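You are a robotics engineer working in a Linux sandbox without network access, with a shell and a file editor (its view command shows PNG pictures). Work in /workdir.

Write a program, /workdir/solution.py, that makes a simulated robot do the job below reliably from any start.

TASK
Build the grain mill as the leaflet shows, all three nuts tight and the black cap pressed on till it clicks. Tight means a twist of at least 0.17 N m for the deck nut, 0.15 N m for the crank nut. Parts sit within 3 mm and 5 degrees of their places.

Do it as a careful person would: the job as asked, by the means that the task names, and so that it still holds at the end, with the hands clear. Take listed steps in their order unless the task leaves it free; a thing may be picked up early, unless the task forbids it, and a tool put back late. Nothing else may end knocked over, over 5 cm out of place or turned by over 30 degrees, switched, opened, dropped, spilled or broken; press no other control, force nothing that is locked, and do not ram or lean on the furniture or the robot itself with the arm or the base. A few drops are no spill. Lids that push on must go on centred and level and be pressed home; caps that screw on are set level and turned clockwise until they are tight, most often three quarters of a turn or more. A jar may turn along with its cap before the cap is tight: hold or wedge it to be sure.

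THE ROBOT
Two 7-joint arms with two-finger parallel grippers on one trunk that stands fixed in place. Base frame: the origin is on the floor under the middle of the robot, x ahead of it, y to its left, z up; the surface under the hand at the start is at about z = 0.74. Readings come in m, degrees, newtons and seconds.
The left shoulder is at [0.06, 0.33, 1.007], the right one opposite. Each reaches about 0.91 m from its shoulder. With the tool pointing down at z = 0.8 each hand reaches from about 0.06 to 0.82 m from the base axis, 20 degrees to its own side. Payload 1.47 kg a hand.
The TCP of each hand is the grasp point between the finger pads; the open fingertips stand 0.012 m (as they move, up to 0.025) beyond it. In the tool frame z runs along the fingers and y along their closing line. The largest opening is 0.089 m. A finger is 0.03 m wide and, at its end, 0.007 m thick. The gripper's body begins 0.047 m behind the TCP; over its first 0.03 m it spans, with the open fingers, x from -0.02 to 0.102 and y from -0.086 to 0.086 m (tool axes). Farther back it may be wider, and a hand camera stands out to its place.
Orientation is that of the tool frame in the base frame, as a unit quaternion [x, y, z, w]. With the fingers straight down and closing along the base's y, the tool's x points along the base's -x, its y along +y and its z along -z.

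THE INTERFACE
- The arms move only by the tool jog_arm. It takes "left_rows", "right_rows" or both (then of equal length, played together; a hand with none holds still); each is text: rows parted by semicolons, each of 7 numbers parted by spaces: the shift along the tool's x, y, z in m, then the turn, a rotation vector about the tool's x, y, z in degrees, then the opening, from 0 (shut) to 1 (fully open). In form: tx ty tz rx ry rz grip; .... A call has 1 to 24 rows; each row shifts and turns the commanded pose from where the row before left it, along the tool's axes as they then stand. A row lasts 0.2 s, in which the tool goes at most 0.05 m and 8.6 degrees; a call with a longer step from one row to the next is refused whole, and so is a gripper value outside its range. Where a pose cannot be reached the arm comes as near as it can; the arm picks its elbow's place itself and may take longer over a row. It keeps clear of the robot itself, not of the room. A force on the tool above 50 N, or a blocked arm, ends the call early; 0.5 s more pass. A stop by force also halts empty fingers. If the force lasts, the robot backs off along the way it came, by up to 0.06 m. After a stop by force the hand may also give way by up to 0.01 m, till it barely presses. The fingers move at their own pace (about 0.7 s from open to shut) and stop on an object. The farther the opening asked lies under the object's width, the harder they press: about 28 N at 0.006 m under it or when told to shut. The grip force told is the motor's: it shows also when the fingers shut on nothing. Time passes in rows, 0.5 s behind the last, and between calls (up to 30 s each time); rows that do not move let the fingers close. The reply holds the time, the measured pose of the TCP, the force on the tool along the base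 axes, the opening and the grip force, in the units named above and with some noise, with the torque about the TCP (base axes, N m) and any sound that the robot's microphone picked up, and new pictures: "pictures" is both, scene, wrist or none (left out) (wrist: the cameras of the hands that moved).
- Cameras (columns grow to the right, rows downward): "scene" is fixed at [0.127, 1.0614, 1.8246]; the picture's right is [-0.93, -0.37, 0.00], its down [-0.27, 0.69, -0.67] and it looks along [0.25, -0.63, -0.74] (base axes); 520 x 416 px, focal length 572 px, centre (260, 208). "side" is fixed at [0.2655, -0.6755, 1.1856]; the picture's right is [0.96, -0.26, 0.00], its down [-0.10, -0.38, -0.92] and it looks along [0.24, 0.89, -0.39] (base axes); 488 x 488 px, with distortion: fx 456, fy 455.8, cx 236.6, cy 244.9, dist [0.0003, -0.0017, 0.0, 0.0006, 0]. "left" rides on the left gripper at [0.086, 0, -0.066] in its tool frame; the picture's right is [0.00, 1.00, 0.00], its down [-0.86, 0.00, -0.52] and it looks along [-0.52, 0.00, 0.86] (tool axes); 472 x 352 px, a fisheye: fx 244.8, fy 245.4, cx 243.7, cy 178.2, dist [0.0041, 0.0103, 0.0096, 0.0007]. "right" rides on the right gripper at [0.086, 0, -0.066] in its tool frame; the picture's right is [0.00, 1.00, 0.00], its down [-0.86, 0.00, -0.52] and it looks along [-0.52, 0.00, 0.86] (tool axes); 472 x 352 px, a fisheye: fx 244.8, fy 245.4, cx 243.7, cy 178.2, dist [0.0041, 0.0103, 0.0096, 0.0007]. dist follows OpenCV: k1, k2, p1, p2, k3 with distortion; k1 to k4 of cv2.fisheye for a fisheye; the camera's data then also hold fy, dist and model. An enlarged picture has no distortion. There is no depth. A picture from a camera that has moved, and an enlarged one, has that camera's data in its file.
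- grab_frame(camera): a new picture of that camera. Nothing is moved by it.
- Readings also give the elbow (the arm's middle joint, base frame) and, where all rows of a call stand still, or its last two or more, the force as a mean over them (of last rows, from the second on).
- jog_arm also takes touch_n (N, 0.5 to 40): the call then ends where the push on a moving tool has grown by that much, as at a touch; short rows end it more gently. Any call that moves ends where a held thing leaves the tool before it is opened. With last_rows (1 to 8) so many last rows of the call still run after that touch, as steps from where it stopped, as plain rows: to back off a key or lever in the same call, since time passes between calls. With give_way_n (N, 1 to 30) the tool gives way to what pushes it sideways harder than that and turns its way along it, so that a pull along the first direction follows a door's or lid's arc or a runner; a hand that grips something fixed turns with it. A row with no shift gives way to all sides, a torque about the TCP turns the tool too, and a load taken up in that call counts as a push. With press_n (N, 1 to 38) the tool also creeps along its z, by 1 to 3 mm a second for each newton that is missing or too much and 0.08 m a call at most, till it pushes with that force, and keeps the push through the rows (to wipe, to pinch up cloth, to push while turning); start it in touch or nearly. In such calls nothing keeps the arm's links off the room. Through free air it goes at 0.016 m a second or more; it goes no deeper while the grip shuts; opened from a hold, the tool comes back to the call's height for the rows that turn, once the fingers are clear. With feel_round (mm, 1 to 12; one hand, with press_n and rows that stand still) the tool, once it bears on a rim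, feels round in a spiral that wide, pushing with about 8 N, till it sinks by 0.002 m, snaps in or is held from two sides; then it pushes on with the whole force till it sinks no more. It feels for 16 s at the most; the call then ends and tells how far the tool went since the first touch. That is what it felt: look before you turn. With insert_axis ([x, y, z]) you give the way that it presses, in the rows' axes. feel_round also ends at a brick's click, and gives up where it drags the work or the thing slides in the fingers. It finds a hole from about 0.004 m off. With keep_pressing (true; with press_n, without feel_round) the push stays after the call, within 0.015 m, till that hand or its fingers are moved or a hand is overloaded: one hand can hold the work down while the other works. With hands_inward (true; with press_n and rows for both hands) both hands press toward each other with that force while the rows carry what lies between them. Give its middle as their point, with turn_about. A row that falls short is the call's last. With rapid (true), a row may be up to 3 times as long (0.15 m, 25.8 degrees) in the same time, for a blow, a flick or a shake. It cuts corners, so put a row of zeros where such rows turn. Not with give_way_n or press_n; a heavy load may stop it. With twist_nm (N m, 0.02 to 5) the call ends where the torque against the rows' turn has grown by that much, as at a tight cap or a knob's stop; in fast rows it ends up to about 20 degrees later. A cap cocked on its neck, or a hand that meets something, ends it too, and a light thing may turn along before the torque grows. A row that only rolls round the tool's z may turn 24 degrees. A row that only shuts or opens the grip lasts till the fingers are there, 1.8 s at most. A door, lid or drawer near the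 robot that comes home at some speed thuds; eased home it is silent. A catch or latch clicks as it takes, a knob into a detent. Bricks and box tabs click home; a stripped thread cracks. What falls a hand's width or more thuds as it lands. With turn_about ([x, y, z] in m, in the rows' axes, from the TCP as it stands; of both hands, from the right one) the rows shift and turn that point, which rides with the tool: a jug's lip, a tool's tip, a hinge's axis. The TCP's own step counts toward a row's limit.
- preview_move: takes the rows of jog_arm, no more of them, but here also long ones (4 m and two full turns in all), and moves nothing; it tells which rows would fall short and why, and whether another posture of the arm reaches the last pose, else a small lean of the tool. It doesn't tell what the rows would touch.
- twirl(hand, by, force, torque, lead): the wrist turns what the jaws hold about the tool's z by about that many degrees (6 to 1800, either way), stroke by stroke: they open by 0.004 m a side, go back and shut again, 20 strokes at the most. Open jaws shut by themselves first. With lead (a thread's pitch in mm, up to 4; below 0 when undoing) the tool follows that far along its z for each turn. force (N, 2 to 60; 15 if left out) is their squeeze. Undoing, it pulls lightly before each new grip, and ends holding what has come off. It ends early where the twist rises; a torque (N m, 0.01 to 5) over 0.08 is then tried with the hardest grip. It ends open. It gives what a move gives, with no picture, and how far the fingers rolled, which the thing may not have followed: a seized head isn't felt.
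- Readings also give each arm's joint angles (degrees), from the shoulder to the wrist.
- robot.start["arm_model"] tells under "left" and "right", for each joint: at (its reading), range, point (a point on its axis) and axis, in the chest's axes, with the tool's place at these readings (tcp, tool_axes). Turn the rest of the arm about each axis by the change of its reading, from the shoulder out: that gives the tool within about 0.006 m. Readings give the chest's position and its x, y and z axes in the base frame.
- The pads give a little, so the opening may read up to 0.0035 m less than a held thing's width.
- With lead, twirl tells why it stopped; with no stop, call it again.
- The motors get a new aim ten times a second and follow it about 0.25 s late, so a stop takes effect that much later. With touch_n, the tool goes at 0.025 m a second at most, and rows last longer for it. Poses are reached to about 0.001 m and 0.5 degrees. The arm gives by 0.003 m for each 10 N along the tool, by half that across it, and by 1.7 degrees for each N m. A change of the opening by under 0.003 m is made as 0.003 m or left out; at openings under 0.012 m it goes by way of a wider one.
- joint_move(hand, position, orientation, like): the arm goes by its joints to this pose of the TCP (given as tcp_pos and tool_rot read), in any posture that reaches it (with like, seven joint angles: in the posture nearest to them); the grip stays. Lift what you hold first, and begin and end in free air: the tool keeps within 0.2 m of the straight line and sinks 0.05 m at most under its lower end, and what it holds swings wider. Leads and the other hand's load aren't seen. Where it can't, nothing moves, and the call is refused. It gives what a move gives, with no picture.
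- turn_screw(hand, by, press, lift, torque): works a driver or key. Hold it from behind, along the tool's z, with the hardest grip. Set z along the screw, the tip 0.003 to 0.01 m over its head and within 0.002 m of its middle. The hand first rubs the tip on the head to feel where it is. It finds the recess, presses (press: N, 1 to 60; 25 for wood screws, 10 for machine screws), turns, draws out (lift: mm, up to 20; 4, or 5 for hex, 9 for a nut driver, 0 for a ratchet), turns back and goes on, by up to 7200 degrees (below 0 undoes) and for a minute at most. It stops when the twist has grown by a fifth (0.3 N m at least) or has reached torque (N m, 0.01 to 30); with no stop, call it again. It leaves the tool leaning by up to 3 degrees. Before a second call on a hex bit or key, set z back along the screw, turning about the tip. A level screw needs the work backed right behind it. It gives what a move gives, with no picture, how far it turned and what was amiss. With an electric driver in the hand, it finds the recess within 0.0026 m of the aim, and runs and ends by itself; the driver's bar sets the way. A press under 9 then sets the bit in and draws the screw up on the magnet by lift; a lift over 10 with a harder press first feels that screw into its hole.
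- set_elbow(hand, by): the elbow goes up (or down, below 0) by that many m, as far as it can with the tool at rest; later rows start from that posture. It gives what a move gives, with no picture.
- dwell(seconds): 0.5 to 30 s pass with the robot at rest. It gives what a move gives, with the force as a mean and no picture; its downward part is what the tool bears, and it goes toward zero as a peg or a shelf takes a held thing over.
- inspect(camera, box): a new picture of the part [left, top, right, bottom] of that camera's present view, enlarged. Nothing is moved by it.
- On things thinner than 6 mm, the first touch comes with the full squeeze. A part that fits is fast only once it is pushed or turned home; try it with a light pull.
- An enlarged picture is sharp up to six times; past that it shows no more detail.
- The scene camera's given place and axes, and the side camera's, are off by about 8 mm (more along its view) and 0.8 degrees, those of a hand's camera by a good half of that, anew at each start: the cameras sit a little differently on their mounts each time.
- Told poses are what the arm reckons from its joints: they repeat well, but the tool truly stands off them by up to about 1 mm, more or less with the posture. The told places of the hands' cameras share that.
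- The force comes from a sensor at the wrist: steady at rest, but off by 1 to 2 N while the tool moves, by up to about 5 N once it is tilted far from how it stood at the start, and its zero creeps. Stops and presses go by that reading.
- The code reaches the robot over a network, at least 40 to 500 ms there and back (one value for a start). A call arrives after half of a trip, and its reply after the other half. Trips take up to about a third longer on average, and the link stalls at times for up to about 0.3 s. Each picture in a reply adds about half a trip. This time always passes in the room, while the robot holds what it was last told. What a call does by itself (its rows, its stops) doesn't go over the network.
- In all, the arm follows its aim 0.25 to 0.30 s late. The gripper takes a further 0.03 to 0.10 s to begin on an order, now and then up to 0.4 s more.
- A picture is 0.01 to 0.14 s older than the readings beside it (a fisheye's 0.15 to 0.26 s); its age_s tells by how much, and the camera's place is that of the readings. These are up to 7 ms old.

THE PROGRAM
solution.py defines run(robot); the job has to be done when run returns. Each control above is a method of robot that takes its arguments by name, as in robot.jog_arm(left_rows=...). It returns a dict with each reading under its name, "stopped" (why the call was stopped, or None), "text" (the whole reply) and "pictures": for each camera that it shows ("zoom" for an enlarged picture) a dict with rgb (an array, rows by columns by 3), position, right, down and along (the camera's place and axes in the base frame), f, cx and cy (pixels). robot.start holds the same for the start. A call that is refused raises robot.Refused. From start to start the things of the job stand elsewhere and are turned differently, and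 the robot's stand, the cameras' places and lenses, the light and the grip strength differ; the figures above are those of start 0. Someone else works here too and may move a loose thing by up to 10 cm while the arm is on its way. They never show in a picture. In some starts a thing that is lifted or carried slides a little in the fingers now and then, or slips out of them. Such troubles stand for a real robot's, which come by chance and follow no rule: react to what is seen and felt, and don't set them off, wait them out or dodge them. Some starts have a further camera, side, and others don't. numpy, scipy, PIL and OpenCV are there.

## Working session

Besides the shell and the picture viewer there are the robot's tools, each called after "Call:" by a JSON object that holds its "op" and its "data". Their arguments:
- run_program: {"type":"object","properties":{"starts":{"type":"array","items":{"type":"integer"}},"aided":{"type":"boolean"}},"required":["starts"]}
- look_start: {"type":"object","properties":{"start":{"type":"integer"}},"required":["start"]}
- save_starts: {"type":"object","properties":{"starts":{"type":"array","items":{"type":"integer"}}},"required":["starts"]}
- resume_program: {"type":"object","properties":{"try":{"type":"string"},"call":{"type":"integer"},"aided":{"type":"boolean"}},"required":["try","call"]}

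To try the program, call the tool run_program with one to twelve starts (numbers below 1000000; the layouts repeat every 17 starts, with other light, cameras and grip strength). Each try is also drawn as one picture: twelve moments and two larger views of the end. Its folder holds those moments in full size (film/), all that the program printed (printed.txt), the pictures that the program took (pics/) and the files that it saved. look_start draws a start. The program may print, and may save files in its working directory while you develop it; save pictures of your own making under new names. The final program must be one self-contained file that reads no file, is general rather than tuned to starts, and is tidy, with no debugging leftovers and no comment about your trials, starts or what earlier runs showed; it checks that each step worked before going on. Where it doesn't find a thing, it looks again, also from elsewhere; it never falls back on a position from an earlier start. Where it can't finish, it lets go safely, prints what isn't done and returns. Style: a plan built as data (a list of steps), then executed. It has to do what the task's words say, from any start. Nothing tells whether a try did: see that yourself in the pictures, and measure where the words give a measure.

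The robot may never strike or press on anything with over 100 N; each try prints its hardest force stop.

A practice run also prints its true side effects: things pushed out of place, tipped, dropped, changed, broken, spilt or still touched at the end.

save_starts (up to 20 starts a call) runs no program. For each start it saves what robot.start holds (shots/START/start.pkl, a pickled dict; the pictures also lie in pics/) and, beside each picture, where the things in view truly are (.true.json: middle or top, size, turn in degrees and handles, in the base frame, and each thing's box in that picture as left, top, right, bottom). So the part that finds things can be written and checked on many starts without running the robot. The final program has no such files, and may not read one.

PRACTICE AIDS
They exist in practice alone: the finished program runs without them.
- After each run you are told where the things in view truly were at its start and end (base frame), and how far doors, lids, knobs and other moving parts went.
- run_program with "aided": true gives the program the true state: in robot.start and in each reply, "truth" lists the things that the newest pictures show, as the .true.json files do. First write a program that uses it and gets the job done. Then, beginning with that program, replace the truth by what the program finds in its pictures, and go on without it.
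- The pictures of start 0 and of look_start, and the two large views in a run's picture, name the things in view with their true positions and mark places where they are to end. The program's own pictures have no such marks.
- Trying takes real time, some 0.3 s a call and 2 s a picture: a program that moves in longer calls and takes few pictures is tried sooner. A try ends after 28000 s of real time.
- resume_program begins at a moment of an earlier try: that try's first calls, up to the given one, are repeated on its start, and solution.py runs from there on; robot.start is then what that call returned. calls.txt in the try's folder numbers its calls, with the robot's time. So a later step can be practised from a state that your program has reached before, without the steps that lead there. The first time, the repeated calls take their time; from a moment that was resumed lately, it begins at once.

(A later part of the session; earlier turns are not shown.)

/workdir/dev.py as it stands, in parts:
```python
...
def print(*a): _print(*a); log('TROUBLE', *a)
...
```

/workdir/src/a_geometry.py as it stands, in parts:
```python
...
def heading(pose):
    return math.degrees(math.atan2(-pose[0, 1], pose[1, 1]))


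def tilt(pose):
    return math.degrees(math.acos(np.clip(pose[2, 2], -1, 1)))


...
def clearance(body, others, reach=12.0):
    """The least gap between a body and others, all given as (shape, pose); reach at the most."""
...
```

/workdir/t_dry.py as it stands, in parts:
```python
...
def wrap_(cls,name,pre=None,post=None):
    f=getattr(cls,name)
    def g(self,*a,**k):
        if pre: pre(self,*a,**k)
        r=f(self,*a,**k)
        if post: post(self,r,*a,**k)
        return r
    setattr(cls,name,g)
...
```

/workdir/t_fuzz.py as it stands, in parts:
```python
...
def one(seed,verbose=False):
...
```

```bash
cd /workdir && pkill -f t_fuzz; cat > /tmp/q.py <<'EOF'
import sys, signal; S=int(sys.argv[1]); T=int(sys.argv[2]); sys.argv=['x']
exec(open('t_fuzz.py').read().split("if __name__=='__main__':\n    for seed")[0])
def h(*a): print(NOTES); print([(f.name,f.lineno) for f in traceback.extract_stack()[3:14]]); sys.exit()
signal.signal(signal.SIGALRM,h); signal.alarm(T)
def mr(s,t): print('ROOM',t.kind,t.pose[:3,3].round(),[(o.kind,round(float(clearance(t.body,[o.body],60)),1),o.pose[:2,3].round().tolist()) for o in (*s.loose,*s.mill.values()) if o is not t and clearance(t.body,[o.body],60)<40],[round(float(clearance(t.body,[w],60))) for w in s.walls])
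wrap_(Fitter,'make_room',mr); wrap_(Fitter,'relay',lambda s,st,t: print('RELAY',t.kind,t.pose[:3,3].round(),round(heading(t.pose)),round(tilt(t.pose)),flush=True)); one(S)
EOF
python /tmp/q.py 1000 70 & (python /tmp/q.py 1012 40; python /tmp/q.py 1013 40; python /tmp/q.py 1009 60) > f2.txt; wait; cut -c1-300 f2.txt
```

```text
RELAY plain panel [610. 311. 744.] -25 90
RELAY notched panel [592. 182. 744.] 51 90
RELAY drawer [485. 147. 793.] 139 157
ROOM gap ring [532. -73. 750.] [('ring burr', 10.2, [565.0, -124.0]), ('base', 14.6, [598.0, 31.0]), ('notched panel', 37.5, [601.0, -17.0])] [60, 60, 60, 60, 60]
RELAY ring burr [ 565. -124.  740.] 0 0
ROOM gap ring [532. -73. 750.] [('ring burr', 37.2, [465.0, 0.0]), ('base', 14.6, [598.0, 31.0]), ('notched panel', 37.5, [601.0, -17.0])] [60, 60, 60, 60, 60]
RELAY ring burr [465.   0. 740.] 0 0
ROOM gap ring [532. -73. 750.] [('ring burr', 37.2, [465.0, 0.0]), ('base', 14.6, [598.0, 31.0]), ('notched panel', 37.5, [601.0, -17.0])] [60, 60, 60, 60, 60]
RELAY ring burr [465.   0. 740.] 0 0
ROOM gap ring [532. -73. 750.] [('ring burr', 37.2, [465.0, 0.0]), ('base', 14.6, [598.0, 31.0]), ('notched panel', 37.5, [601.0, -17.0])] [60, 60, 60, 60, 60]
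RELAY ring burr [465.   0. 740.] 0 0
ROOM gap ring [532. -73. 750.] [('ring burr', 37.2, [465.0, 0.0]), ('base', 14.6, [598.0, 31.0]), ('notched panel', 37.5, [601.0, -17.0])] [60, 60, 60, 60, 60]
RELAY ring burr [465.   0. 740.] 0 0
ROOM gap ring [532. -73. 750.] [('ring burr', 37.2, [465.0, 0.0]), ('base', 14.6, [598.0, 31.0]), ('notched panel', 37.5, [601.0, -17.0])] [60, 60, 60, 60, 60]
RELAY ring burr [465.   0. 740.] 0 0
ROOM gap ring [532. -73. 750.] [('ring burr', 37.2, [465.0, 0.0]), ('base', 14.6, [598.0, 31.0]), ('notched panel', 37.5, [601.0, -17.0])] [60, 60, 60, 60, 60]
RELAY ring burr [465.   0. 740.] 0 0
ROOM gap ring [532. -73. 750.] [('ring burr', 37.2, [465.0, 0.0]), ('base', 14.6, [598.0, 31.0]), ('notched panel', 37.5, [601.0, -17.0])] [60, 60, 60, 60, 60]
RELAY ring burr [465.   0. 740.] 0 0
ROOM gap ring [532. -73. 750.] [('ring burr', 37.2, [465.0, 0.0]), ('base', 14.6, [598.0, 31.0]), ('notched panel', 37.5, [601.0, -17.0])] [60, 60, 60, 60, 60]
RELAY ring burr [465.   0. 740.] 0 0
ROOM gap ring [532. -73. 750.] [('ring burr', 37.2, [465.0, 0.0]), ('base', 14.6, [598.0, 31.0]), ('notched panel', 37.5, [601.0, -17.0])] [60, 60, 60, 60, 60]
RELAY ring burr [465.   0. 740.] 0 0
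ROOM gap ring [532. -73. 750.] [('ring burr', 37.2, [465.0, 0.0]), ('base', 14.6, [598.0, 31.0]), ('notched panel', 37.5, [601.0, -17.0])] [60, 60, 60, 60, 60]
RELAY ring burr [465.   0. 740.] 0 0
ROOM gap ring [532. -73. 750.] [('ring burr', 37.2, [465.0, 0.0]), ('base', 14.6, [598.0, 31.0]), ('notched panel', 37.5, [601.0, -17.0])] [60, 60, 60, 60, 60]
RELAY ring burr [465.   0. 740.] 0 0
ROOM gap ring [532. -73. 750.] [('ring burr', 37.2, [465.0, 0.0]), ('base', 14.6, [598.0, 31.0]), ('notched panel', 37.5, [601.0, -17.0])] [60, 60, 60, 60, 60]
RELAY ring burr [465.   0. 740.] 0 0
ROOM gap ring [532. -73. 750.] [('ring burr', 37.2, [465.0, 0.0]), ('base', 14.6, [598.0, 31.0]), ('notched panel', 37.5, [601.0, -17.0])] [60, 60, 60, 60, 60]
RELAY ring burr [465.   0. 740.] 0 0
['FALL plain panel 90', 'relay plain panel', 'FALL notched panel 90', 'FALL notched panel 90', 'relay notched panel', 'FALL drawer 156', 'relay drawer', 'FALL gap ring 90', 'room gap ring', 'relay ring burr', 'room gap ring', 'relay ring burr', 'room gap ring', 'relay ring burr', 'room gap ring', 'relay ring burr', 'room gap ring', 'relay ring burr', 'room gap ring', 'relay ring burr', 'room gap ring', 'relay ring burr', 'room gap ring', 'relay ring burr', 'fit the gap ring: the gap ring cannot be brought within reach', 'room gap ring', 'relay ring burr', 'room gap ring', 'relay ring burr', 'room gap ring', 'relay ring burr', 'room gap ring', 'relay ring burr', 'room gap ring', 'relay ring burr', 'room gap ring', 'relay ring burr']
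[('fit', 2064), ('place', 2049), ('supply', 1869), ('g', 27), ('g', 27), ('make_room', 1836), ('g', 27), ('g', 27), ('relay', 1824), ('handy', 1817), ('choose', 1694)]
ROOM notched panel [825. 365. 744.] [('rack', 10.0, [740.0, 372.0])] [60, 4, 60, 60, 60]
ROOM notched panel [825. 365. 744.] [('rack', 10.0, [740.0, 372.0])] [60, 4, 60, 60, 60]
ROOM notched panel [825. 365. 744.] [('rack', 10.0, [740.0, 372.0])] [60, 4, 60, 60, 60]
ROOM notched panel [825. 365. 744.] [('rack', 10.0, [740.0, 372.0])] [60, 4, 60, 60, 60]
ROOM notched panel [825. 365. 744.] [('rack', 10.0, [740.0, 372.0])] [60, 4, 60, 60, 60]
ROOM notched panel [825. 365. 744.] [('rack', 10.0, [740.0, 372.0])] [60, 4, 60, 60, 60]
ROOM notched panel [825. 365. 744.] [('rack', 10.0, [740.0, 372.0])] [60, 4, 60, 60, 60]
1012 048_start7 False ['FALL notched panel 90', 'room notched panel', 'fit the right panel: no hand can get at the notched panel'] 2s
RELAY notched panel [695. 448. 744.] -109 90
RELAY notched panel [ 441. -101.  744.] 180 90
ROOM gap ring [577. -44. 750.] [('cap', 24.4, [626.0, -80.0]), ('base', 5.1, [625.0, 41.0]), ('notched panel', 22.3, [625.0, -7.0]), ('drawer', 34.0, [611.0, 41.0]), ('bridge', 37.2, [625.0, 41.0])] [60, 60, 60, 60]
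RELAY cap [626. -80. 740.] 0 0
ROOM gap ring [577. -44. 750.] [('base', 5.1, [625.0, 41.0]), ('notched panel', 22.3, [625.0, -7.0]), ('drawer', 34.0, [611.0, 41.0]), ('bridge', 37.2, [625.0, 41.0])] [60, 60, 60, 60]
ROOM gap ring [577. -44. 750.] [('base', 5.1, [625.0, 41.0]), ('notched panel', 22.3, [625.0, -7.0]), ('drawer', 34.0, [611.0, 41.0]), ('bridge', 37.2, [625.0, 41.0])] [60, 60, 60, 60]
ROOM gap ring [577. -44. 750.] [('base', 5.1, [625.0, 41.0]), ('notched panel', 22.3, [625.0, -7.0]), ('drawer', 34.0, [611.0, 41.0]), ('bridge', 37.2, [625.0, 41.0])] [60, 60, 60, 60]
ROOM gap ring [577. -44. 750.] [('base', 5.1, [625.0, 41.0]), ('notched panel', 22.3, [625.0, -7.0]), ('drawer', 34.0, [611.0, 41.0]), ('bridge', 37.2, [625.0, 41.0])] [60, 60, 60, 60]
ROOM gap ring [577. -44. 750.] [('base', 5.1, [625.0, 41.0]), ('notched panel', 22.3, [625.0, -7.0]), ('drawer', 34.0, [611.0, 41.0]), ('bridge', 37.2, [625.0, 41.0])] [60, 60, 60, 60]
ROOM gap ring [577. -44. 750.] [('base', 5.1, [625.0, 41.0]), ('notched panel', 22.3, [625.0, -7.0]), ('drawer', 34.0, [611.0, 41.0]), ('bridge', 37.2, [625.0, 41.0])] [60, 60, 60, 60]
ROOM gap ring [577. -44. 750.] [('base', 5.1, [625.0, 41.0]), ('notched panel', 22.3, [625.0, -7.0]), ('drawer', 34.0, [611.0, 41.0]), ('bridge', 37.2, [625.0, 41.0])] [60, 60, 60, 60]
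1013 053_start26 False ['FALL notched panel 90', 'relay notched panel', 'FALL gap ring 90', 'room gap ring', 'relay cap', 'fit the gap ring: no hand can get at the gap ring'] 13s
RELAY plain panel [771. 135. 744.] -136 90
RELAY notched panel [670. 124. 744.] 49 90
RELAY notched panel [565. 262. 744.] -45 90
ROOM cone burr [ 516. -134.  757.] [('deck nut', 20.7, [541.0, -183.0]), ('ring burr', 4.5, [477.0, -167.0]), ('crank', 32.9, [537.0, -296.0]), ('base', 5.0, [609.0, -57.0]), ('notched panel', 35.2, [612.0, -105.0]), ('drawer', 27.9, [595.0, -58.0])] [60, 60, 60, 60, 60]
RELAY ring burr [ 477. -167.  740.] 0 0
ROOM cone burr [ 516. -134.  757.] [('deck nut', 20.7, [541.0, -183.0]), ('crank', 32.9, [537.0, -296.0]), ('base', 5.0, [609.0, -57.0]), ('notched panel', 35.2, [612.0, -105.0]), ('drawer', 27.9, [595.0, -58.0])] [60, 60, 60, 60, 60]
RELAY deck nut [ 541. -183.  740.] 0 0
ROOM cone burr [ 516. -134.  757.] [('crank', 32.9, [537.0, -296.0]), ('base', 5.0, [609.0, -57.0]), ('notched panel', 35.2, [612.0, -105.0]), ('drawer', 27.9, [595.0, -58.0])] [60, 60, 60, 60, 60]
ROOM cone burr [ 516. -134.  757.] [('crank', 32.9, [537.0, -296.0]), ('base', 5.0, [609.0, -57.0]), ('notched panel', 35.2, [612.0, -105.0]), ('drawer', 27.9, [595.0, -58.0])] [60, 60, 60, 60, 60]
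ROOM cone burr [ 516. -134.  757.] [('crank', 32.9, [537.0, -296.0]), ('base', 5.0, [609.0, -57.0]), ('notched panel', 35.2, [612.0, -105.0]), ('drawer', 27.9, [595.0, -58.0])] [60, 60, 60, 60, 60]
ROOM cone burr [ 516. -134.  757.] [('crank', 32.9, [537.0, -296.0]), ('base', 5.0, [609.0, -57.0]), ('notched panel', 35.2, [612.0, -105.0]), ('drawer', 27.9, [595.0, -58.0])] [60, 60, 60, 60, 60]
ROOM cone burr [ 516. -134.  757.] [('crank', 32.9, [537.0, -296.0]), ('base', 5.0, [609.0, -57.0]), ('notched panel', 35.2, [612.0, -105.0]), ('drawer', 27.9, [595.0, -58.0])] [60, 60, 60, 60, 60]
ROOM cone burr [ 516. -134.  757.] [('crank', 32.9, [537.0, -296.0]), ('base', 5.0, [609.0, -57.0]), ('notched panel', 35.2, [612.0, -105.0]), ('drawer', 27.9, [595.0, -58.0])] [60, 60, 60, 60, 60]
ROOM cone burr [ 516. -134.  757.] [('crank', 32.9, [537.0, -296.0]), ('base', 5.0, [609.0, -57.0]), ('notched panel', 35.2, [612.0, -105.0]), ('drawer', 27.9, [595.0, -58.0])] [60, 60, 60, 60, 60]
1009 048_start19 False ['FALL plain panel 90', 'relay plain panel', 'FALL notched panel 90', 'relay notched panel', 'FALL cone burr 107', 'room cone burr', 'relay ring burr', 'relay deck nut', 'fit the cone burr: no hand can get at the cone burr'] 27s
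```

```bash
cd /workdir && ls && wc -l src/*.py
```

```text
a.txt
b.txt
build.py
cols.pkl
data.py
dev.py
ed.py
err1.json
errs.pkl
exp1.py
exp2.py
f1.txt
f2.txt
fa.pkl
fb.pkl
fitdims.py
fuzz1.txt
lg.sh
log.txt
montage.py
mosaic.py
ov.py
pick.py
pics
runs
shots
showshots.py
solution.py
src
src_041
src_042
src_048
src_053
src_055
start0
stats.py
t1.py
t_22.py
t_26.py
t_adopt.py
t_cal.py
t_choose.py
t_col.py
t_dbg.py
t_deck.py
t_dry.py
t_fall.py
t_find.py
t_find2.py
t_fuzz.py
t_hop.py
t_pan.py
t_reach.py
t_reg.py
t_s8.py
t_sight.py
t_slide.py
t_state.py
t_wall.py
t_why.py
t_x.py
v
x1.py
x2.py
x3.py
x_cap.py
x_drop.py
   254 src/a_geometry.py
   113 src/b_parts.py
   250 src/c_vision.py
   194 src/d_find.py
   245 src/e_arm.py
   158 src/f_plan.py
   288 src/g_bench.py
   595 src/h_work.py
   232 src/i_finish.py
    48 src/j_run.py
  2377 total
```

```bash
cd /workdir && cat src/h_work.py
```

```text
# ----------------------------------------------------------------------------
# Fetching a part and putting it in its place
# ----------------------------------------------------------------------------

# How far each part of the mill may stand off where it was thought: shifts, then turns, about its origin.
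PLAY = {
    'base': (1, 1, 0.4, 0.05, 0.05, 0.3),
    'deck': (1, 1, 0.4, 0.1, 0.1, 0.4),
    'spindle': (0.4, 0.4, 0.3, 2, 2, 6),
    'ring burr': (0.8, 0.8, 0.3, 0.5, 0.5, 0.01),
    'crank': (1.5, 1.5, 0.4, 1, 1, 6),
}
SOME_PLAY = (0.8, 0.8, 0.3, 0.5, 0.5, 1)

SEATED = 2.5
SWINGS = (-4, 4, -8, 8)
TAB_EDGE = np.array([0, 7.8, 3.9])      # a lower edge of the bridge's tabs

# What is tried in turn on a part that stays on a rim: shifts along x and y, a share of its wiggle, and of its push.
SIDE_STEPS = [(0.38 * math.sqrt(k + 2) * math.cos(2.4 * k), 0.38 * math.sqrt(k + 2) * math.sin(2.4 * k),
               min(k / 6, 1) * math.sin(1.7 * k), 1 + k // 12) for k in range(36)]


@dataclass
class Choice:
    """Which hand takes a part, how, and which way round the part goes in."""
    arm: Arm
    grip: Grip
    hold: np.ndarray            # the tool's pose in the part's frame
    seat: int                   # which of the seats offered
    slide: float
    cost: float


class NotSeen(Trouble):
    def __init__(self, name):
        super().__init__(f'the {name} is not where it should be')
        self.name = name


class Fitter(Bench):
    landmark = 'base'           # the part that shows best where the mill stands

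    # Looking closely

    def look(self, arm, thing, priors, reach, guesses=(), heights=(0,)):
        """Fits the thing to a new picture, near its pose or one of the guesses. A second prior counts where it gives
        a clearly better fit. Returns None if the thing is not there."""
        points = apply(thing.pose, thing.shape.sparse)
        view = arm.picture(np.vstack([points + UP * min(heights), points + UP * max(heights)]))
        if thing is arm.held:
            bodies, axes, least = self.bodies(), arm.pose[:3, [0, 2]], 0.41
        else:
            bodies, axes, least = self.bodies(but=thing) + arm.load(view.tool), np.eye(3)[:, :2], 0.35
        fits = [find_near(thing.shape, [thing.pose, *guesses], view, prior, bodies, reach, axes, heights)
                for prior in priors]
        fit = max(fits, key=lambda fit: fit.support * (1 if fit is fits[0] else 0.9))
        return fit.pose if fit.support > least else None

    def locate(self, arm, thing, reach, any_heading=False):
        """Measures a loose thing anew. If it is gone, it counts as lost."""
        period = 360 if 45 < tilt(thing.pose) < 135 else LOOKS[thing.kind][1]
        turns = range(6, 90, 6) if any_heading and period == 90 else (-3, 3, -8, 8) if period else ()
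        spreads = [thing.spread, PROPPED] if thing.origin is not None and thing.shape.radius > LARGE else [thing.spread]
        pose = self.look(arm, thing, [belief(spread, levelled(thing.pose)) for spread in spreads], reach,
                         [turned(thing.pose, thing.middle, turn * UP) for turn in turns])
        if pose is None:
            self.lose(thing)
            self.phantoms.append(thing)
            raise Trouble(f'the {thing.kind} is no longer where it was')
        thing.pose = pose

    def measure_hold(self, arm, swings=()):
        """Measures how the held part sits in the hand. It may have slid down, or swung about the pads. Returns
        whether it was found."""
        arm.rest()
        part, pads = arm.held, apply(arm.pose, (0, 0, finger_reach(arm.width) - 6))
        part.pose = arm.pose @ arm.in_hand
        around = apply(part.pose, part.shape.sparse) - pads
        slides = -np.arange(0, np.clip(around[norm(around[:, :2]) < 25, 2].max(initial=0) + 10, 6, 45), 1.5)
        pose = self.look(arm, part, [belief((1.0, 0.5, 1.0, 1, 2, 1), arm.pose, pads - part.pose[:3, 3])], 1.8,
                         [turned(part.pose, pads, swing * arm.pose[:3, 1]) for swing in swings], slides)
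        if pose is not None:
            part.pose, arm.in_hand = pose, inverse(arm.pose) @ pose
        return pose is not None

    def confirm_hold(self, arm):
        if not self.measure_hold(arm) and not self.measure_hold(arm, SWINGS):
            raise Trouble(f'the {arm.held.kind} is not in the hand as it should be')

    def measure_part(self, arm, name, heights=(0,)):
        """Measures a part of the mill; the landmark takes all the others along."""
        part, guesses = self.mill[name], []
        if name == 'spindle':
            guesses = [part.pose @ spin(z=turn) for turn in (-6, 6, -12, 12)]
        if name == 'crank':                 # it droops when it is let go
            guesses = [turned(part.pose, part.pose[:3, 3], turn * UP) @ spin(y=droop)
                       for turn in range(-12, 13, 4) for droop in ((0,) if 'crank nut' in self.mill else (0, 6))]
        reach = 4 if len(heights) == 1 else 2.5
        pose = self.look(arm, part, [belief(PLAY.get(name, SOME_PLAY))], reach, guesses, heights)
        if pose is None:
            raise NotSeen(name)
        if name == self.landmark:
            self.shift_mill(name, pose)
        part.pose = pose

    def viewpoints(self, arm, near, names):
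        """Yields poses, well apart, from which the camera sees the landmark and these parts; near ones first."""
        things, bodies = [self.mill[name] for name in (self.landmark, *names)], self.bodies()
        points = [apply(thing.pose, thing.shape.sparse[::len(thing.shape.sparse) // 100 + 1]) for thing in things]
        tools = [moved(near, apply(spin(z=bearing_of(near)), offset))
                 for offset in itertools.product((0, -40, -80, -120), (0, -70, 70), (0, 40, 80))]
        tools += [arm.pose_to_see(things[-1].middle, arm.azimuth(things[-1].pose) + turn, 20, 240, 15)
                  for turn in (-70, 0, 70)]
        tools = [tool for tool in tools
                 if np.isfinite(arm.strain(tool)) and self.gap(arm, tool, arm.widest, 6) >= 3] or [near]

        def seen(tool, some):
            eye = (tool @ arm.mount)[:3, 3]
            return np.sum(arm.would_see(tool, some) & ~hidden(some, eye, bodies) & (norm(some - eye) < 400))

        counts = np.array([[seen(tool, some) for some in points] for tool in tools])
        away = np.array([norm(change_between(near, tool) * (1, 1, 1, 8, 8, 8)) for tool in tools])
        worth = np.minimum(counts / (counts.max(0) + 1), 0.6).sum(1) - np.minimum(away / 500, 0.5)
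        while True:
            best = tools[np.argmax(worth)]
            yield best
            worth -= [norm(tool[:3, 3] - best[:3, 3]) < 60 for tool in tools]

    def view_mill(self, arm, near, *names, heights=(0,)):
        """Goes to where the landmark and these parts show, and measures them; from elsewhere if one is not seen."""
        for spare, tool in zip((2, 1, 0), self.viewpoints(arm, arm.within_reach(near), names)):
            self.travel(arm, tool, arm.widest)
            self.shift_mill('base', standing(self.mill['base'].pose))
            try:
                for name in dict.fromkeys((self.landmark, *names)):
                    self.measure_part(arm, name, heights if name in names else (0,))
                return
            except NotSeen as not_seen:
                if not spare:
                    raise
                if not_seen.name == 'base':
                    self.find_base(arm)

    def find_base(self, arm):
        """Seeks the base from high above, in case it was moved."""
        view = self.overview(arm, self.mill['base'].middle[:2])
        seen = [sighting for sighting in sightings('base', view, paint_masks(view)) if sighting.score > 0.3]
        if seen:
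            pose = standing(max(seen, key=lambda sighting: sighting.score).pose)
            turn = heading(self.mill['base'].pose) - heading(pose)
            self.shift_mill('base', pose @ spin(z=turn - wrap(turn, 90)))

    def shift_mill(self, name, pose):
        change = pose @ inverse(self.mill[name].pose)
        for part in self.mill.values():
            part.pose = squared(change @ part.pose)

    # Choosing a way

    def seat(self, step, turn):
        return self.mill[step.guide].pose @ frame(step.place, (0, 0, turn))

    def clear_height(self, shape, pose, others, gap=5.0):
        """How far above this pose the shape is clear of the others, from there on up."""
        return next((height + 2 for height in range(150, -1, -2)
                     if clearance((shape, raised(pose, height)), others, gap + 1) < gap), 0)

    def can_take(self, thing, grip, hold):
        others, pose = self.obstacles(but=thing) + [TABLE_BODY], above_table(*thing.body)
        opening = min(grip.width + grip.spare, FULL_OPENING)
        return all(clearance(body, others, 5) > (0.3 if height == 0 else 3)
                   and clearance(body, [(thing.shape, pose)], 3) > 0.5
                   for height in (0, 10, 25, 50, 80) for body in hand_bodies(raised(pose @ hold, height), opening))

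    def lowest_release(self, thing, tool, grip, hover):
        """How far above this pose the hand has to stop, to come down and open without touching the mill."""
        others = self.obstacles(but=thing) + [TABLE_BODY]

        def free(height):
            return all(clearance(body, others, 3) > 0.8 for opening in (grip.width, min(grip.width + 6, FULL_OPENING))
                       for body in hand_bodies(raised(tool, height), opening))

        blocked = next((height for height in range(5 * (hover // 5 + 3), -1, -5) if not free(height)), None)
        return 0 if blocked is None else next((blocked + up for up in range(1, 6) if free(blocked + up)), np.inf)

    def choose(self, thing, seats, slide=0.0):
        """The hand and grip that suit both where the part lies and one of the seats, or None."""
        seats = np.array(seats)
        hover = self.clear_height(thing.shape, seats[0], self.mill_bodies())
        options = []
        for arm, grip in itertools.product(self.arms, thing.grips):
            for lean in grip.leans:
                holds = np.array([grip.tool(bearing, lean) for bearing in grip.bearings])
                takes, puts = thing.pose @ holds, seats[:, None] @ holds
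                costs = np.maximum(arm.strain(takes), arm.strain(raised(takes, 40))) + grip.cost + lean / 60 \
                    + np.maximum(arm.strain(puts), arm.strain(raised(puts, hover))) \
                    + np.maximum(-arm.outward * thing.pose[1, 3] - 50, 0) / 200 \
                    + (np.abs(arm.posture(takes)[1][6]) + np.abs(arm.posture(puts)[1][6])) / 600
                costs[np.minimum(self.forearm_gap(arm, takes), self.forearm_gap(arm, puts)) < 0] = np.inf
                for bad in thing.bad_holds:
                    same_line = np.abs(holds[:, :3, 1] @ bad[:3, 1]) > 0.9
                    costs += 2 * (same_line & (norm(holds[:, :3, 3] - bad[:3, 3]) < 25))
                options += [(costs[t, b], arm, grip, holds[b], t) for t, b in np.argwhere(np.isfinite(costs))]
        best, known = None, {}
        for cost, arm, grip, hold, t in sorted(options, key=lambda option: option[0]):
            if best and cost >= best.cost:
                break
            take, put = ('take', *np.round(hold, 2).flat), ('put', *np.round(seats[t] @ hold, 2).flat)
            if take not in known:
                known[take] = self.can_take(thing, grip, hold)
            if known[take] and put not in known:
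                known[put] = self.lowest_release(thing, seats[t] @ hold, grip, hover)
            if known[take] and known[put] <= slide and not (best and best.cost <= cost + known[put] / 25):
                best = Choice(arm, grip, hold, t, known[put], cost + known[put] / 25)
        return best

    def turns(self, step):
        return step.turns

    def seats(self, step):
        return [self.seat(step, turn) for turn in step.turns]

    def ahead(self, step):
        """The bench as it will be when this step is due."""
        later = copy.copy(self)
        later.loose, later.mill = list(self.loose), dict(self.mill)
        for earlier in itertools.takewhile(lambda earlier: earlier.name != step.name, STEPS):
            if earlier.name not in later.mill:
                later.loose = [thing for thing in later.loose if thing not in later.stock(earlier.kind)[:1]]
                later.mill[earlier.name] = Thing(earlier.kind, later.seat(earlier, later.turns(earlier)[0]))
        return later

    # Fetching

    def fetch(self, thing, seats, slide=0.0):
        """Takes the thing up in a way that suits one of the seats. Returns the choice."""
        def chosen():
            choice = self.choose(thing, seats, slide)
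            if not choice:
                raise Trouble(f'no hand can take the {thing.kind} as it stands')
            return choice

        choice = chosen()
        arm = choice.arm
        take = thing.pose @ choice.hold
        tips = apply(take, [(s * PAD_HALF_WIDTH, 0, finger_reach(choice.grip.width)) for s in (-1, 1)])
        rise = max(apply(thing.pose, thing.shape.corners)[:, 2].max() - tips[:, 2].min(), 0) + 8
        lookouts = [arm.within_reach(raised(take, rise + up) @ shift(z=-back))
                    for up, back in ((15, 50), (40, 20), (65, 0), (90, 0), (120, 0))]
        self.take_turn(arm)
        self.head_for(arm, max(lookouts, key=lambda tool: self.gap(arm, tool, FULL_OPENING, 6)), FULL_OPENING)
        self.locate(arm, thing, 8, any_heading=True)
        if thing.kind in ('spindle', 'cone burr'):
            choice = chosen()
        self.grasp(thing, choice, rise)
        return choice

    def bare_spots(self, thing):
        """Yields spots of the table that have room for the thing, the handiest first."""
        angles = 2 * np.pi * samples(16)
        ring = max(thing.shape.radius + 12, 45) * np.stack([np.cos(angles), np.sin(angles), 0 * angles], 1)
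        for middle in (0, 250, -250):
            view = self.overview(self.nearer_arm((470, middle)), (470, middle))
            bare = masks_without(view, [thing.body])['table']
            for spot in sorted(itertools.product(range(340, 641, 25), range(middle - 150, middle + 151, 25)),
                               key=lambda spot: math.hypot(spot[0] - 460, spot[1] / 2)):
                outline = view.project(ring + (*spot, TABLE))
                if view.shows(outline).all() and bare[patch_of(view, outline) > 0].mean() > 0.98:
                    yield spot

    def can_move(self, thing):
        return bool(self.choose(thing, [thing.pose], 150))

    def carry(self, thing, seats):
        """Takes the thing to one of these poses on the table, if a hand can. Returns whether it did."""
        seats = [seat for seat in seats if clearance((thing.shape, seat), self.obstacles(but=thing)) > 8]
        drop = thing.righting.drop if thing.fallen else 0

        def cost(pose):
            thing.pose = pose
            choice = seats and self.choose(thing, seats, drop)
< truncated lines 285-291 >
...read = seats[choice.seat], STANDING
        return True

    def stand_up(self, thing, places, handy):
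        """Stands the fallen thing up on one of these places where it is handy, or else lays it there so that it can
        be. Returns whether it did either."""
        way = thing.righting
        lying, let_go, upright = way.lying(thing.shape), way.let_go(thing.shape), resting(thing.shape, 0, way.side)
        goals = [place @ let_go for place in places if handy(place @ upright)]
        if self.carry(thing, goals):
            thing.pose = thing.pose @ inverse(let_go) @ upright
            if tilt(let_go) > 45:
                self.lose(thing)
            return True
        return self.carry(thing, [place @ lying for place in places
                                  if goals and self.choose(Thing(thing.kind, place @ lying), goals, way.drop)])

    def relay(self, step, thing):
        """Moves the thing to a bare spot from which a hand can take it to its place when its step is due. One that
        has fallen is stood up, but for the spindle, which cannot stand."""
        later = self.ahead(step)
        rest = thing.righting.lying(thing.shape) if thing.fallen else frame()

        def handy(pose):
            return later.choose(Thing(thing.kind, pose), later.seats(step), step.slide)

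        for spot in itertools.islice(self.bare_spots(thing), 30):
            places = [frame((*spot, TABLE), (0, 0, turn)) for turn in range(0, 360, 45)]
            if thing.fallen and thing.kind != 'spindle':
                done = self.stand_up(thing, places, handy)
            else:
                done = self.carry(thing, [place @ rest for place in places if handy(place @ rest)])
            if done:
                return
        raise Trouble(f'no hand can take the {thing.kind} to its place')

    def make_room(self, thing):
        """Moves the nearest part that may keep the fingers from the thing."""
        due = {step.kind: step for step in reversed(STEPS) if step.name not in self.mill and step.kind not in HOLDERS}
        gaps = {other: clearance(thing.body, [other.body], 40)
                for other in self.loose if other is not thing and other.kind in due}
        for other in sorted(gaps, key=gaps.get):
            if gaps[other] < 40 and self.can_move(other):
                return self.relay(due[other.kind], other)
        self.lose(thing)
        raise Trouble(f'no hand can get at the {thing.kind}')

    def tip_back(self, hopper):
        """Pushes on the top of the fallen hopper's rim with the shut fingers, till it drops back onto its foot."""
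        lying, push = hopper.pose @ inverse(resting(hopper.shape, HOPPER_TIPPED)), Grip(0, 66, at=(32, 0), broad=True)
        starts = [lying @ push.tool(bearing, lean) for lean in (0, 15, 30) for bearing in CROSSWISE + ENDWISE]
        way, nearer = -67 * lying[:3, 0], self.nearer_arm(hopper.middle)
        for start, arm in itertools.product(starts, (nearer, self.other(nearer))):
            tools = [raised(start, 30), start, moved(start, way / 2), moved(start, way)]
            if arm.strain(tools).max() < 2 and all(clearance(body, self.obstacles(but=hopper)) > 5
                                                   for tool in tools for body in hand_bodies(tool, 0)):
                self.head_for(arm, tools[0], 0)
                arm.move(*tools[1:], step=6, touch_n=6)
                arm.move(raised(arm.aim, 40))
                return self.lose(hopper)
        raise Trouble('no hand can tip the hopper back')

    def supply(self, step):
        """A part that a hand can take to the step's place. One is sought, stood up and moved till that is so."""
        for _ in range(8):
            if not self.stock(step.kind):
                self.search(step.kind)
            things = self.stock(step.kind)
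            for thing in things:
                if (step.kind == 'spindle' or not thing.fallen) and self.choose(thing, self.seats(step), step.slide):
                    return thing
            if step.kind == 'hopper' and 45 < tilt(things[0].pose) < 135:
                self.tip_back(things[0])
            elif self.can_move(things[0]):
                self.relay(step, things[0])
            else:
                self.make_room(things[0])
        raise Trouble(f'the {step.kind} cannot be brought within reach')

    def bring_forward(self):
        """Moves the parts that the growing mill would shut in."""
        while self.lost:
            self.search(next(iter(self.lost)))
        for step in STEPS:
            later = self.ahead(step)
            for thing in later.stock(step.kind)[:1]:
                if not later.can_move(thing) and self.can_move(thing):
                    self.relay(step, thing)

    def set_down(self, arm, seat):
        """Puts the held thing on the table, or back into its rack or stand."""
        thing = arm.held

        def above():
            return raised(seat, self.clear_height(thing.shape, seat, self.bodies()) + 15) @ inverse(arm.in_hand)

        self.travel(arm, arm.within_reach(above()))
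        self.measure_hold(arm, SWINGS)
        arm.settle(above())
        if thing.kind in HOLDERS and tilt(seat) < 45:
            self.work_in(arm, seat, 0)
        else:
            arm.move(raised(seat, -6) @ inverse(arm.in_hand), step=3, touch_n=6)
        thing.pose = seat
        self.release(arm)
        if 20 < tilt(seat) and tilt(arm.pose) < 135:     # room for it to topple
            arm.jaws(arm.opening + 14)
        self.loose.append(thing)
        self.back_off(arm)

    def grasp(self, thing, choice, rise):
        arm, grip = choice.arm, choice.grip
        thing.bad_holds.append(choice.hold)         # till it has worked
        self.take_turn(arm)
        self.travel(arm, raised(thing.pose @ choice.hold, rise), min(grip.width + grip.spare, FULL_OPENING))
        self.locate(arm, thing, 4)
        take = thing.pose @ choice.hold
        arm.settle(raised(take, rise))
        blocked = arm.move(raised(arm.aim, -rise), step=10, touch_n=5) and arm.pose[2, 3] > take[2, 3] + 2
        if not blocked:
            arm.jaws(max(grip.width - 10, 0))
        if blocked or abs(arm.width + 1.5 - grip.width) > 4:
            raise Trouble(f'the fingers {"met something on their way to" if blocked else "missed"} the {thing.kind}')
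        self.loose.remove(thing)
        thing.bad_holds.pop()
        thing.origin = thing.pose
        arm.held, arm.in_hand, arm.held_width = thing, inverse(arm.pose) @ thing.pose, arm.width
        lift = max(self.clear_height(thing.shape, thing.pose, self.bodies()) + 15, 30)
        arm.move(raised(arm.aim, 30), step=8)
        if lift > 30:
            self.travel(arm, arm.within_reach(raised(take, lift)))
        self.confirm_hold(arm)

    # Placing

    def stages(self, step, choice):
        """The seats that the part is to be in line with on its way down, each with the height where that ends."""
        seat, end = self.seats(step)[choice.seat], choice.slide + step.short
        if not step.through:
            return [(seat, end)]
        name, height = step.through
        return [(seat, height), (frame((*self.mill[name].pose[:2, 3], seat[2, 3]), (0, 0, heading(seat))), end)]

    def line_up(self, step, choice):
        """Brings the held part straight above its place, and down to just over its guide."""
        arm = choice.arm

        def above(gap, extra):
            seat = self.seats(step)[choice.seat]
            height = self.clear_height(arm.held.shape, seat, self.mill_bodies(), gap)
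            return seat @ shift(z=height + extra) @ inverse(arm.in_hand)

        self.view_mill(arm, above(5, 15), step.guide, *step.through[:1])
        self.travel(arm, arm.within_reach(above(5, 10)))
        self.confirm_hold(arm)
        if not arm.move(above(5, 0), above(1.3, 3), step=8, touch_n=5):
            arm.settle(above(1.3, 3))

    def offset_from(self, arm, seat):
        """Where the held part is, in the frame of its place."""
        return (inverse(seat) @ arm.pose @ arm.in_hand)[:3, 3]

    def lower(self, arm, seat, height, push, first=()):
        """Lowers the held part along the seat's axis to this height, or till it touches. Returns whether it did."""
        start = first[-1] if first else arm.aim
        way = height - (inverse(seat) @ (start if first else arm.pose) @ arm.in_hand)[2, 3]
        return arm.move(*first, moved(start, seat[:3, 2] * way), step=min(0.6 * push, 3), touch_n=push) is not None

    def hook_in(self, arm, seat, mouth, push):
        """Rolls the bridge so that an edge of each tab dips into its notch, takes that to the side and levels it."""
        def tool(along, aside, height, roll):
            rolled = turned(frame(), TAB_EDGE, (-roll, 0, 0))
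            return seat @ moved(rolled, (along, aside, mouth + height)) @ inverse(arm.in_hand)

        for along in (0, 0.8, -0.8, 1.6, -1.6):
            arm.move(raised(arm.aim, 3), tool(along, -1.5, 9, 10), step=6)
            arm.move(tool(along, -1.5, -2.2, 10), step=1.8, touch_n=push)
            along, _, height = self.offset_from(arm, seat)
            if height < mouth + 2.5:
                way = (1.5, -1.8, 10), (1.5, -1.8, 0), (1.5, -4, 0), (0.3, -7, 0)
                arm.move(*(tool(along, *pose) for pose in way), step=1.5, touch_n=25)
                return
            self.measure_hold(arm, SWINGS)

    def work_in(self, arm, seat, height, push=Step.push, wiggle=Step.wiggle):
        """Lowers the held part to this height. At each stop the hand first gives way to the guide. Where the part
        stays on a rim, the hand looks whether it has slid, and tries again a little to each side in turn.
        Returns whether it went in."""
        rim, last, centre, tries, first, harder = np.inf, np.inf, seat, None, (), 1
        for _ in range(3 * len(SIDE_STEPS)):
            touched = self.lower(arm, seat, height or -6, harder * push, first)
            before, last, first = last, self.offset_from(arm, seat)[2], ()
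            if last < height + SEATED:
                return True
            if touched and last < before - 1:
                continue
            if abs(last - rim) > 2.5:
                tries = None
            if tries is None or len(tries) % 6 == 0:
                self.measure_hold(arm, SWINGS)
                x, y, rim = self.offset_from(arm, seat)
                if rim < height + SEATED:
                    return True
                if tries is None:
                    centre, tries = seat @ shift(x / 2, y / 2), list(SIDE_STEPS)
            if not tries:
                break
            x, y, turn, harder = tries.pop(0)
            aside = centre @ frame((x, y, rim + 2.5), (0, 0, turn * wiggle)) @ inverse(arm.in_hand)
            first = moved(arm.aim, 2.5 * seat[:3, 2]), aside, aside
        return False

    def insert(self, step, choice):
        arm = choice.arm
        self.line_up(step, choice)
        for count, (seat, height) in enumerate(self.stages(step, choice)):
            if count:
                arm.settle(seat @ shift(z=self.offset_from(arm, seat)[2]) @ inverse(arm.in_hand))
            if step.hook:
                self.hook_in(arm, seat, step.hook, step.push)
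            if not self.work_in(arm, seat, height, step.push, step.wiggle):
                raise Trouble(f'the {step.name} does not go in')
        if step.nudge:
            arm.move(moved(arm.aim, step.nudge * self.mill[step.guide].pose[:3, 0]), step=1, touch_n=4)

    def release(self, arm):
        arm.held = arm.dropped = None
        arm.jaws(arm.held_width + 7)

    def back_off(self, arm):
        """Takes the hand, with what it holds, clear of all else: upward, or backward if it points sideways."""
        beside_mill = clearance(hand_bodies(arm.pose, arm.opening)[0], self.mill_bodies()) < 10
        way = -arm.pose[:3, 2] if beside_mill and tilt(arm.pose) < 124 else UP
        length = next((s for s in range(10, 200, 5) if self.gap(arm, moved(arm.aim, s * way), arm.opening) > 8), 100)
        arm.move(arm.within_reach(moved(arm.aim, length * way)), step=15)

    def check(self, step, short):
        """Looks whether the part sits in its place, or so far above it. One that is gone or stuck is fetched anew."""
        part, level = self.mill[step.name], self.seat(step, 0)[2, 3]
        arm = min(self.arms, key=lambda arm: norm(arm.pose[:3, 3] - part.middle))
        part.pose = raised(part.pose, level - part.pose[2, 3])
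        self.take_turn(arm)
        try:
            self.view_mill(arm, raised(arm.pose, 20), step.name, heights=np.arange(0, step.slide + 12, 2.0))
        except NotSeen as not_seen:
            if not_seen.name == step.name:
                self.lose(self.mill.pop(step.name))
            raise
        if part.pose[2, 3] - self.seat(step, 0)[2, 3] > short + SEATED:
            if not step.finish:
                self.loose.append(self.mill.pop(step.name))
            raise Trouble(f'the {step.name} is not all the way down')

    def place(self, step):
        """Fetches the step's part and puts it in its place."""
        step = replace(step, turns=self.turns(step))
        thing = self.supply(step)
        choice = self.fetch(thing, self.seats(step), step.slide)
        arm = choice.arm
        try:
            self.insert(step, choice)
        except Dropped:
            if norm(self.offset_from(arm, self.seat(step, 0))[:2]) > 4:
                raise
        self.release(arm)
        thing.pose, self.mill[step.name] = self.seats(step)[0], thing
        self.back_off(arm)

    def fit(self, step):
        """Does a step of the leaflet, or what is left of it."""
        if step.name not in self.mill:
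            self.place(step)
        self.check(step, step.short)
        if step.finish:
            getattr(self, step.finish)(step)
            self.check(step, 0 if step.twist else step.short)       # a click tells more than a picture
        if step.name == 'deck':
            self.landmark = step.name

    # After a trouble

    def write_off(self, arm):
        """Notes that the part has fallen. It is sought where it came from first, if the hand is still there."""
        thing = arm.dropped
        thing.pose = arm.pose @ arm.in_hand
        if norm((thing.pose - thing.origin)[:2, 3]) < 10:
            thing.pose = thing.origin
            self.loose.append(thing)
        else:
            self.lose(thing)
        self.release(arm)

    def clear_hands(self):
        """Leaves both hands empty, open and clear of everything."""
        for arm in self.arms:
            arm.aim = arm.pose
            if arm.dropped:
                self.write_off(arm)
            elif arm.held:
                self.back_off(arm)
                self.set_down(arm, arm.held.origin)
            elif arm.opening < max(arm.width - 2, 15):
                arm.jaws(arm.width + 8)
            if self.gap(arm, arm.pose, arm.opening, 12) < 8:
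                self.back_off(arm)
```

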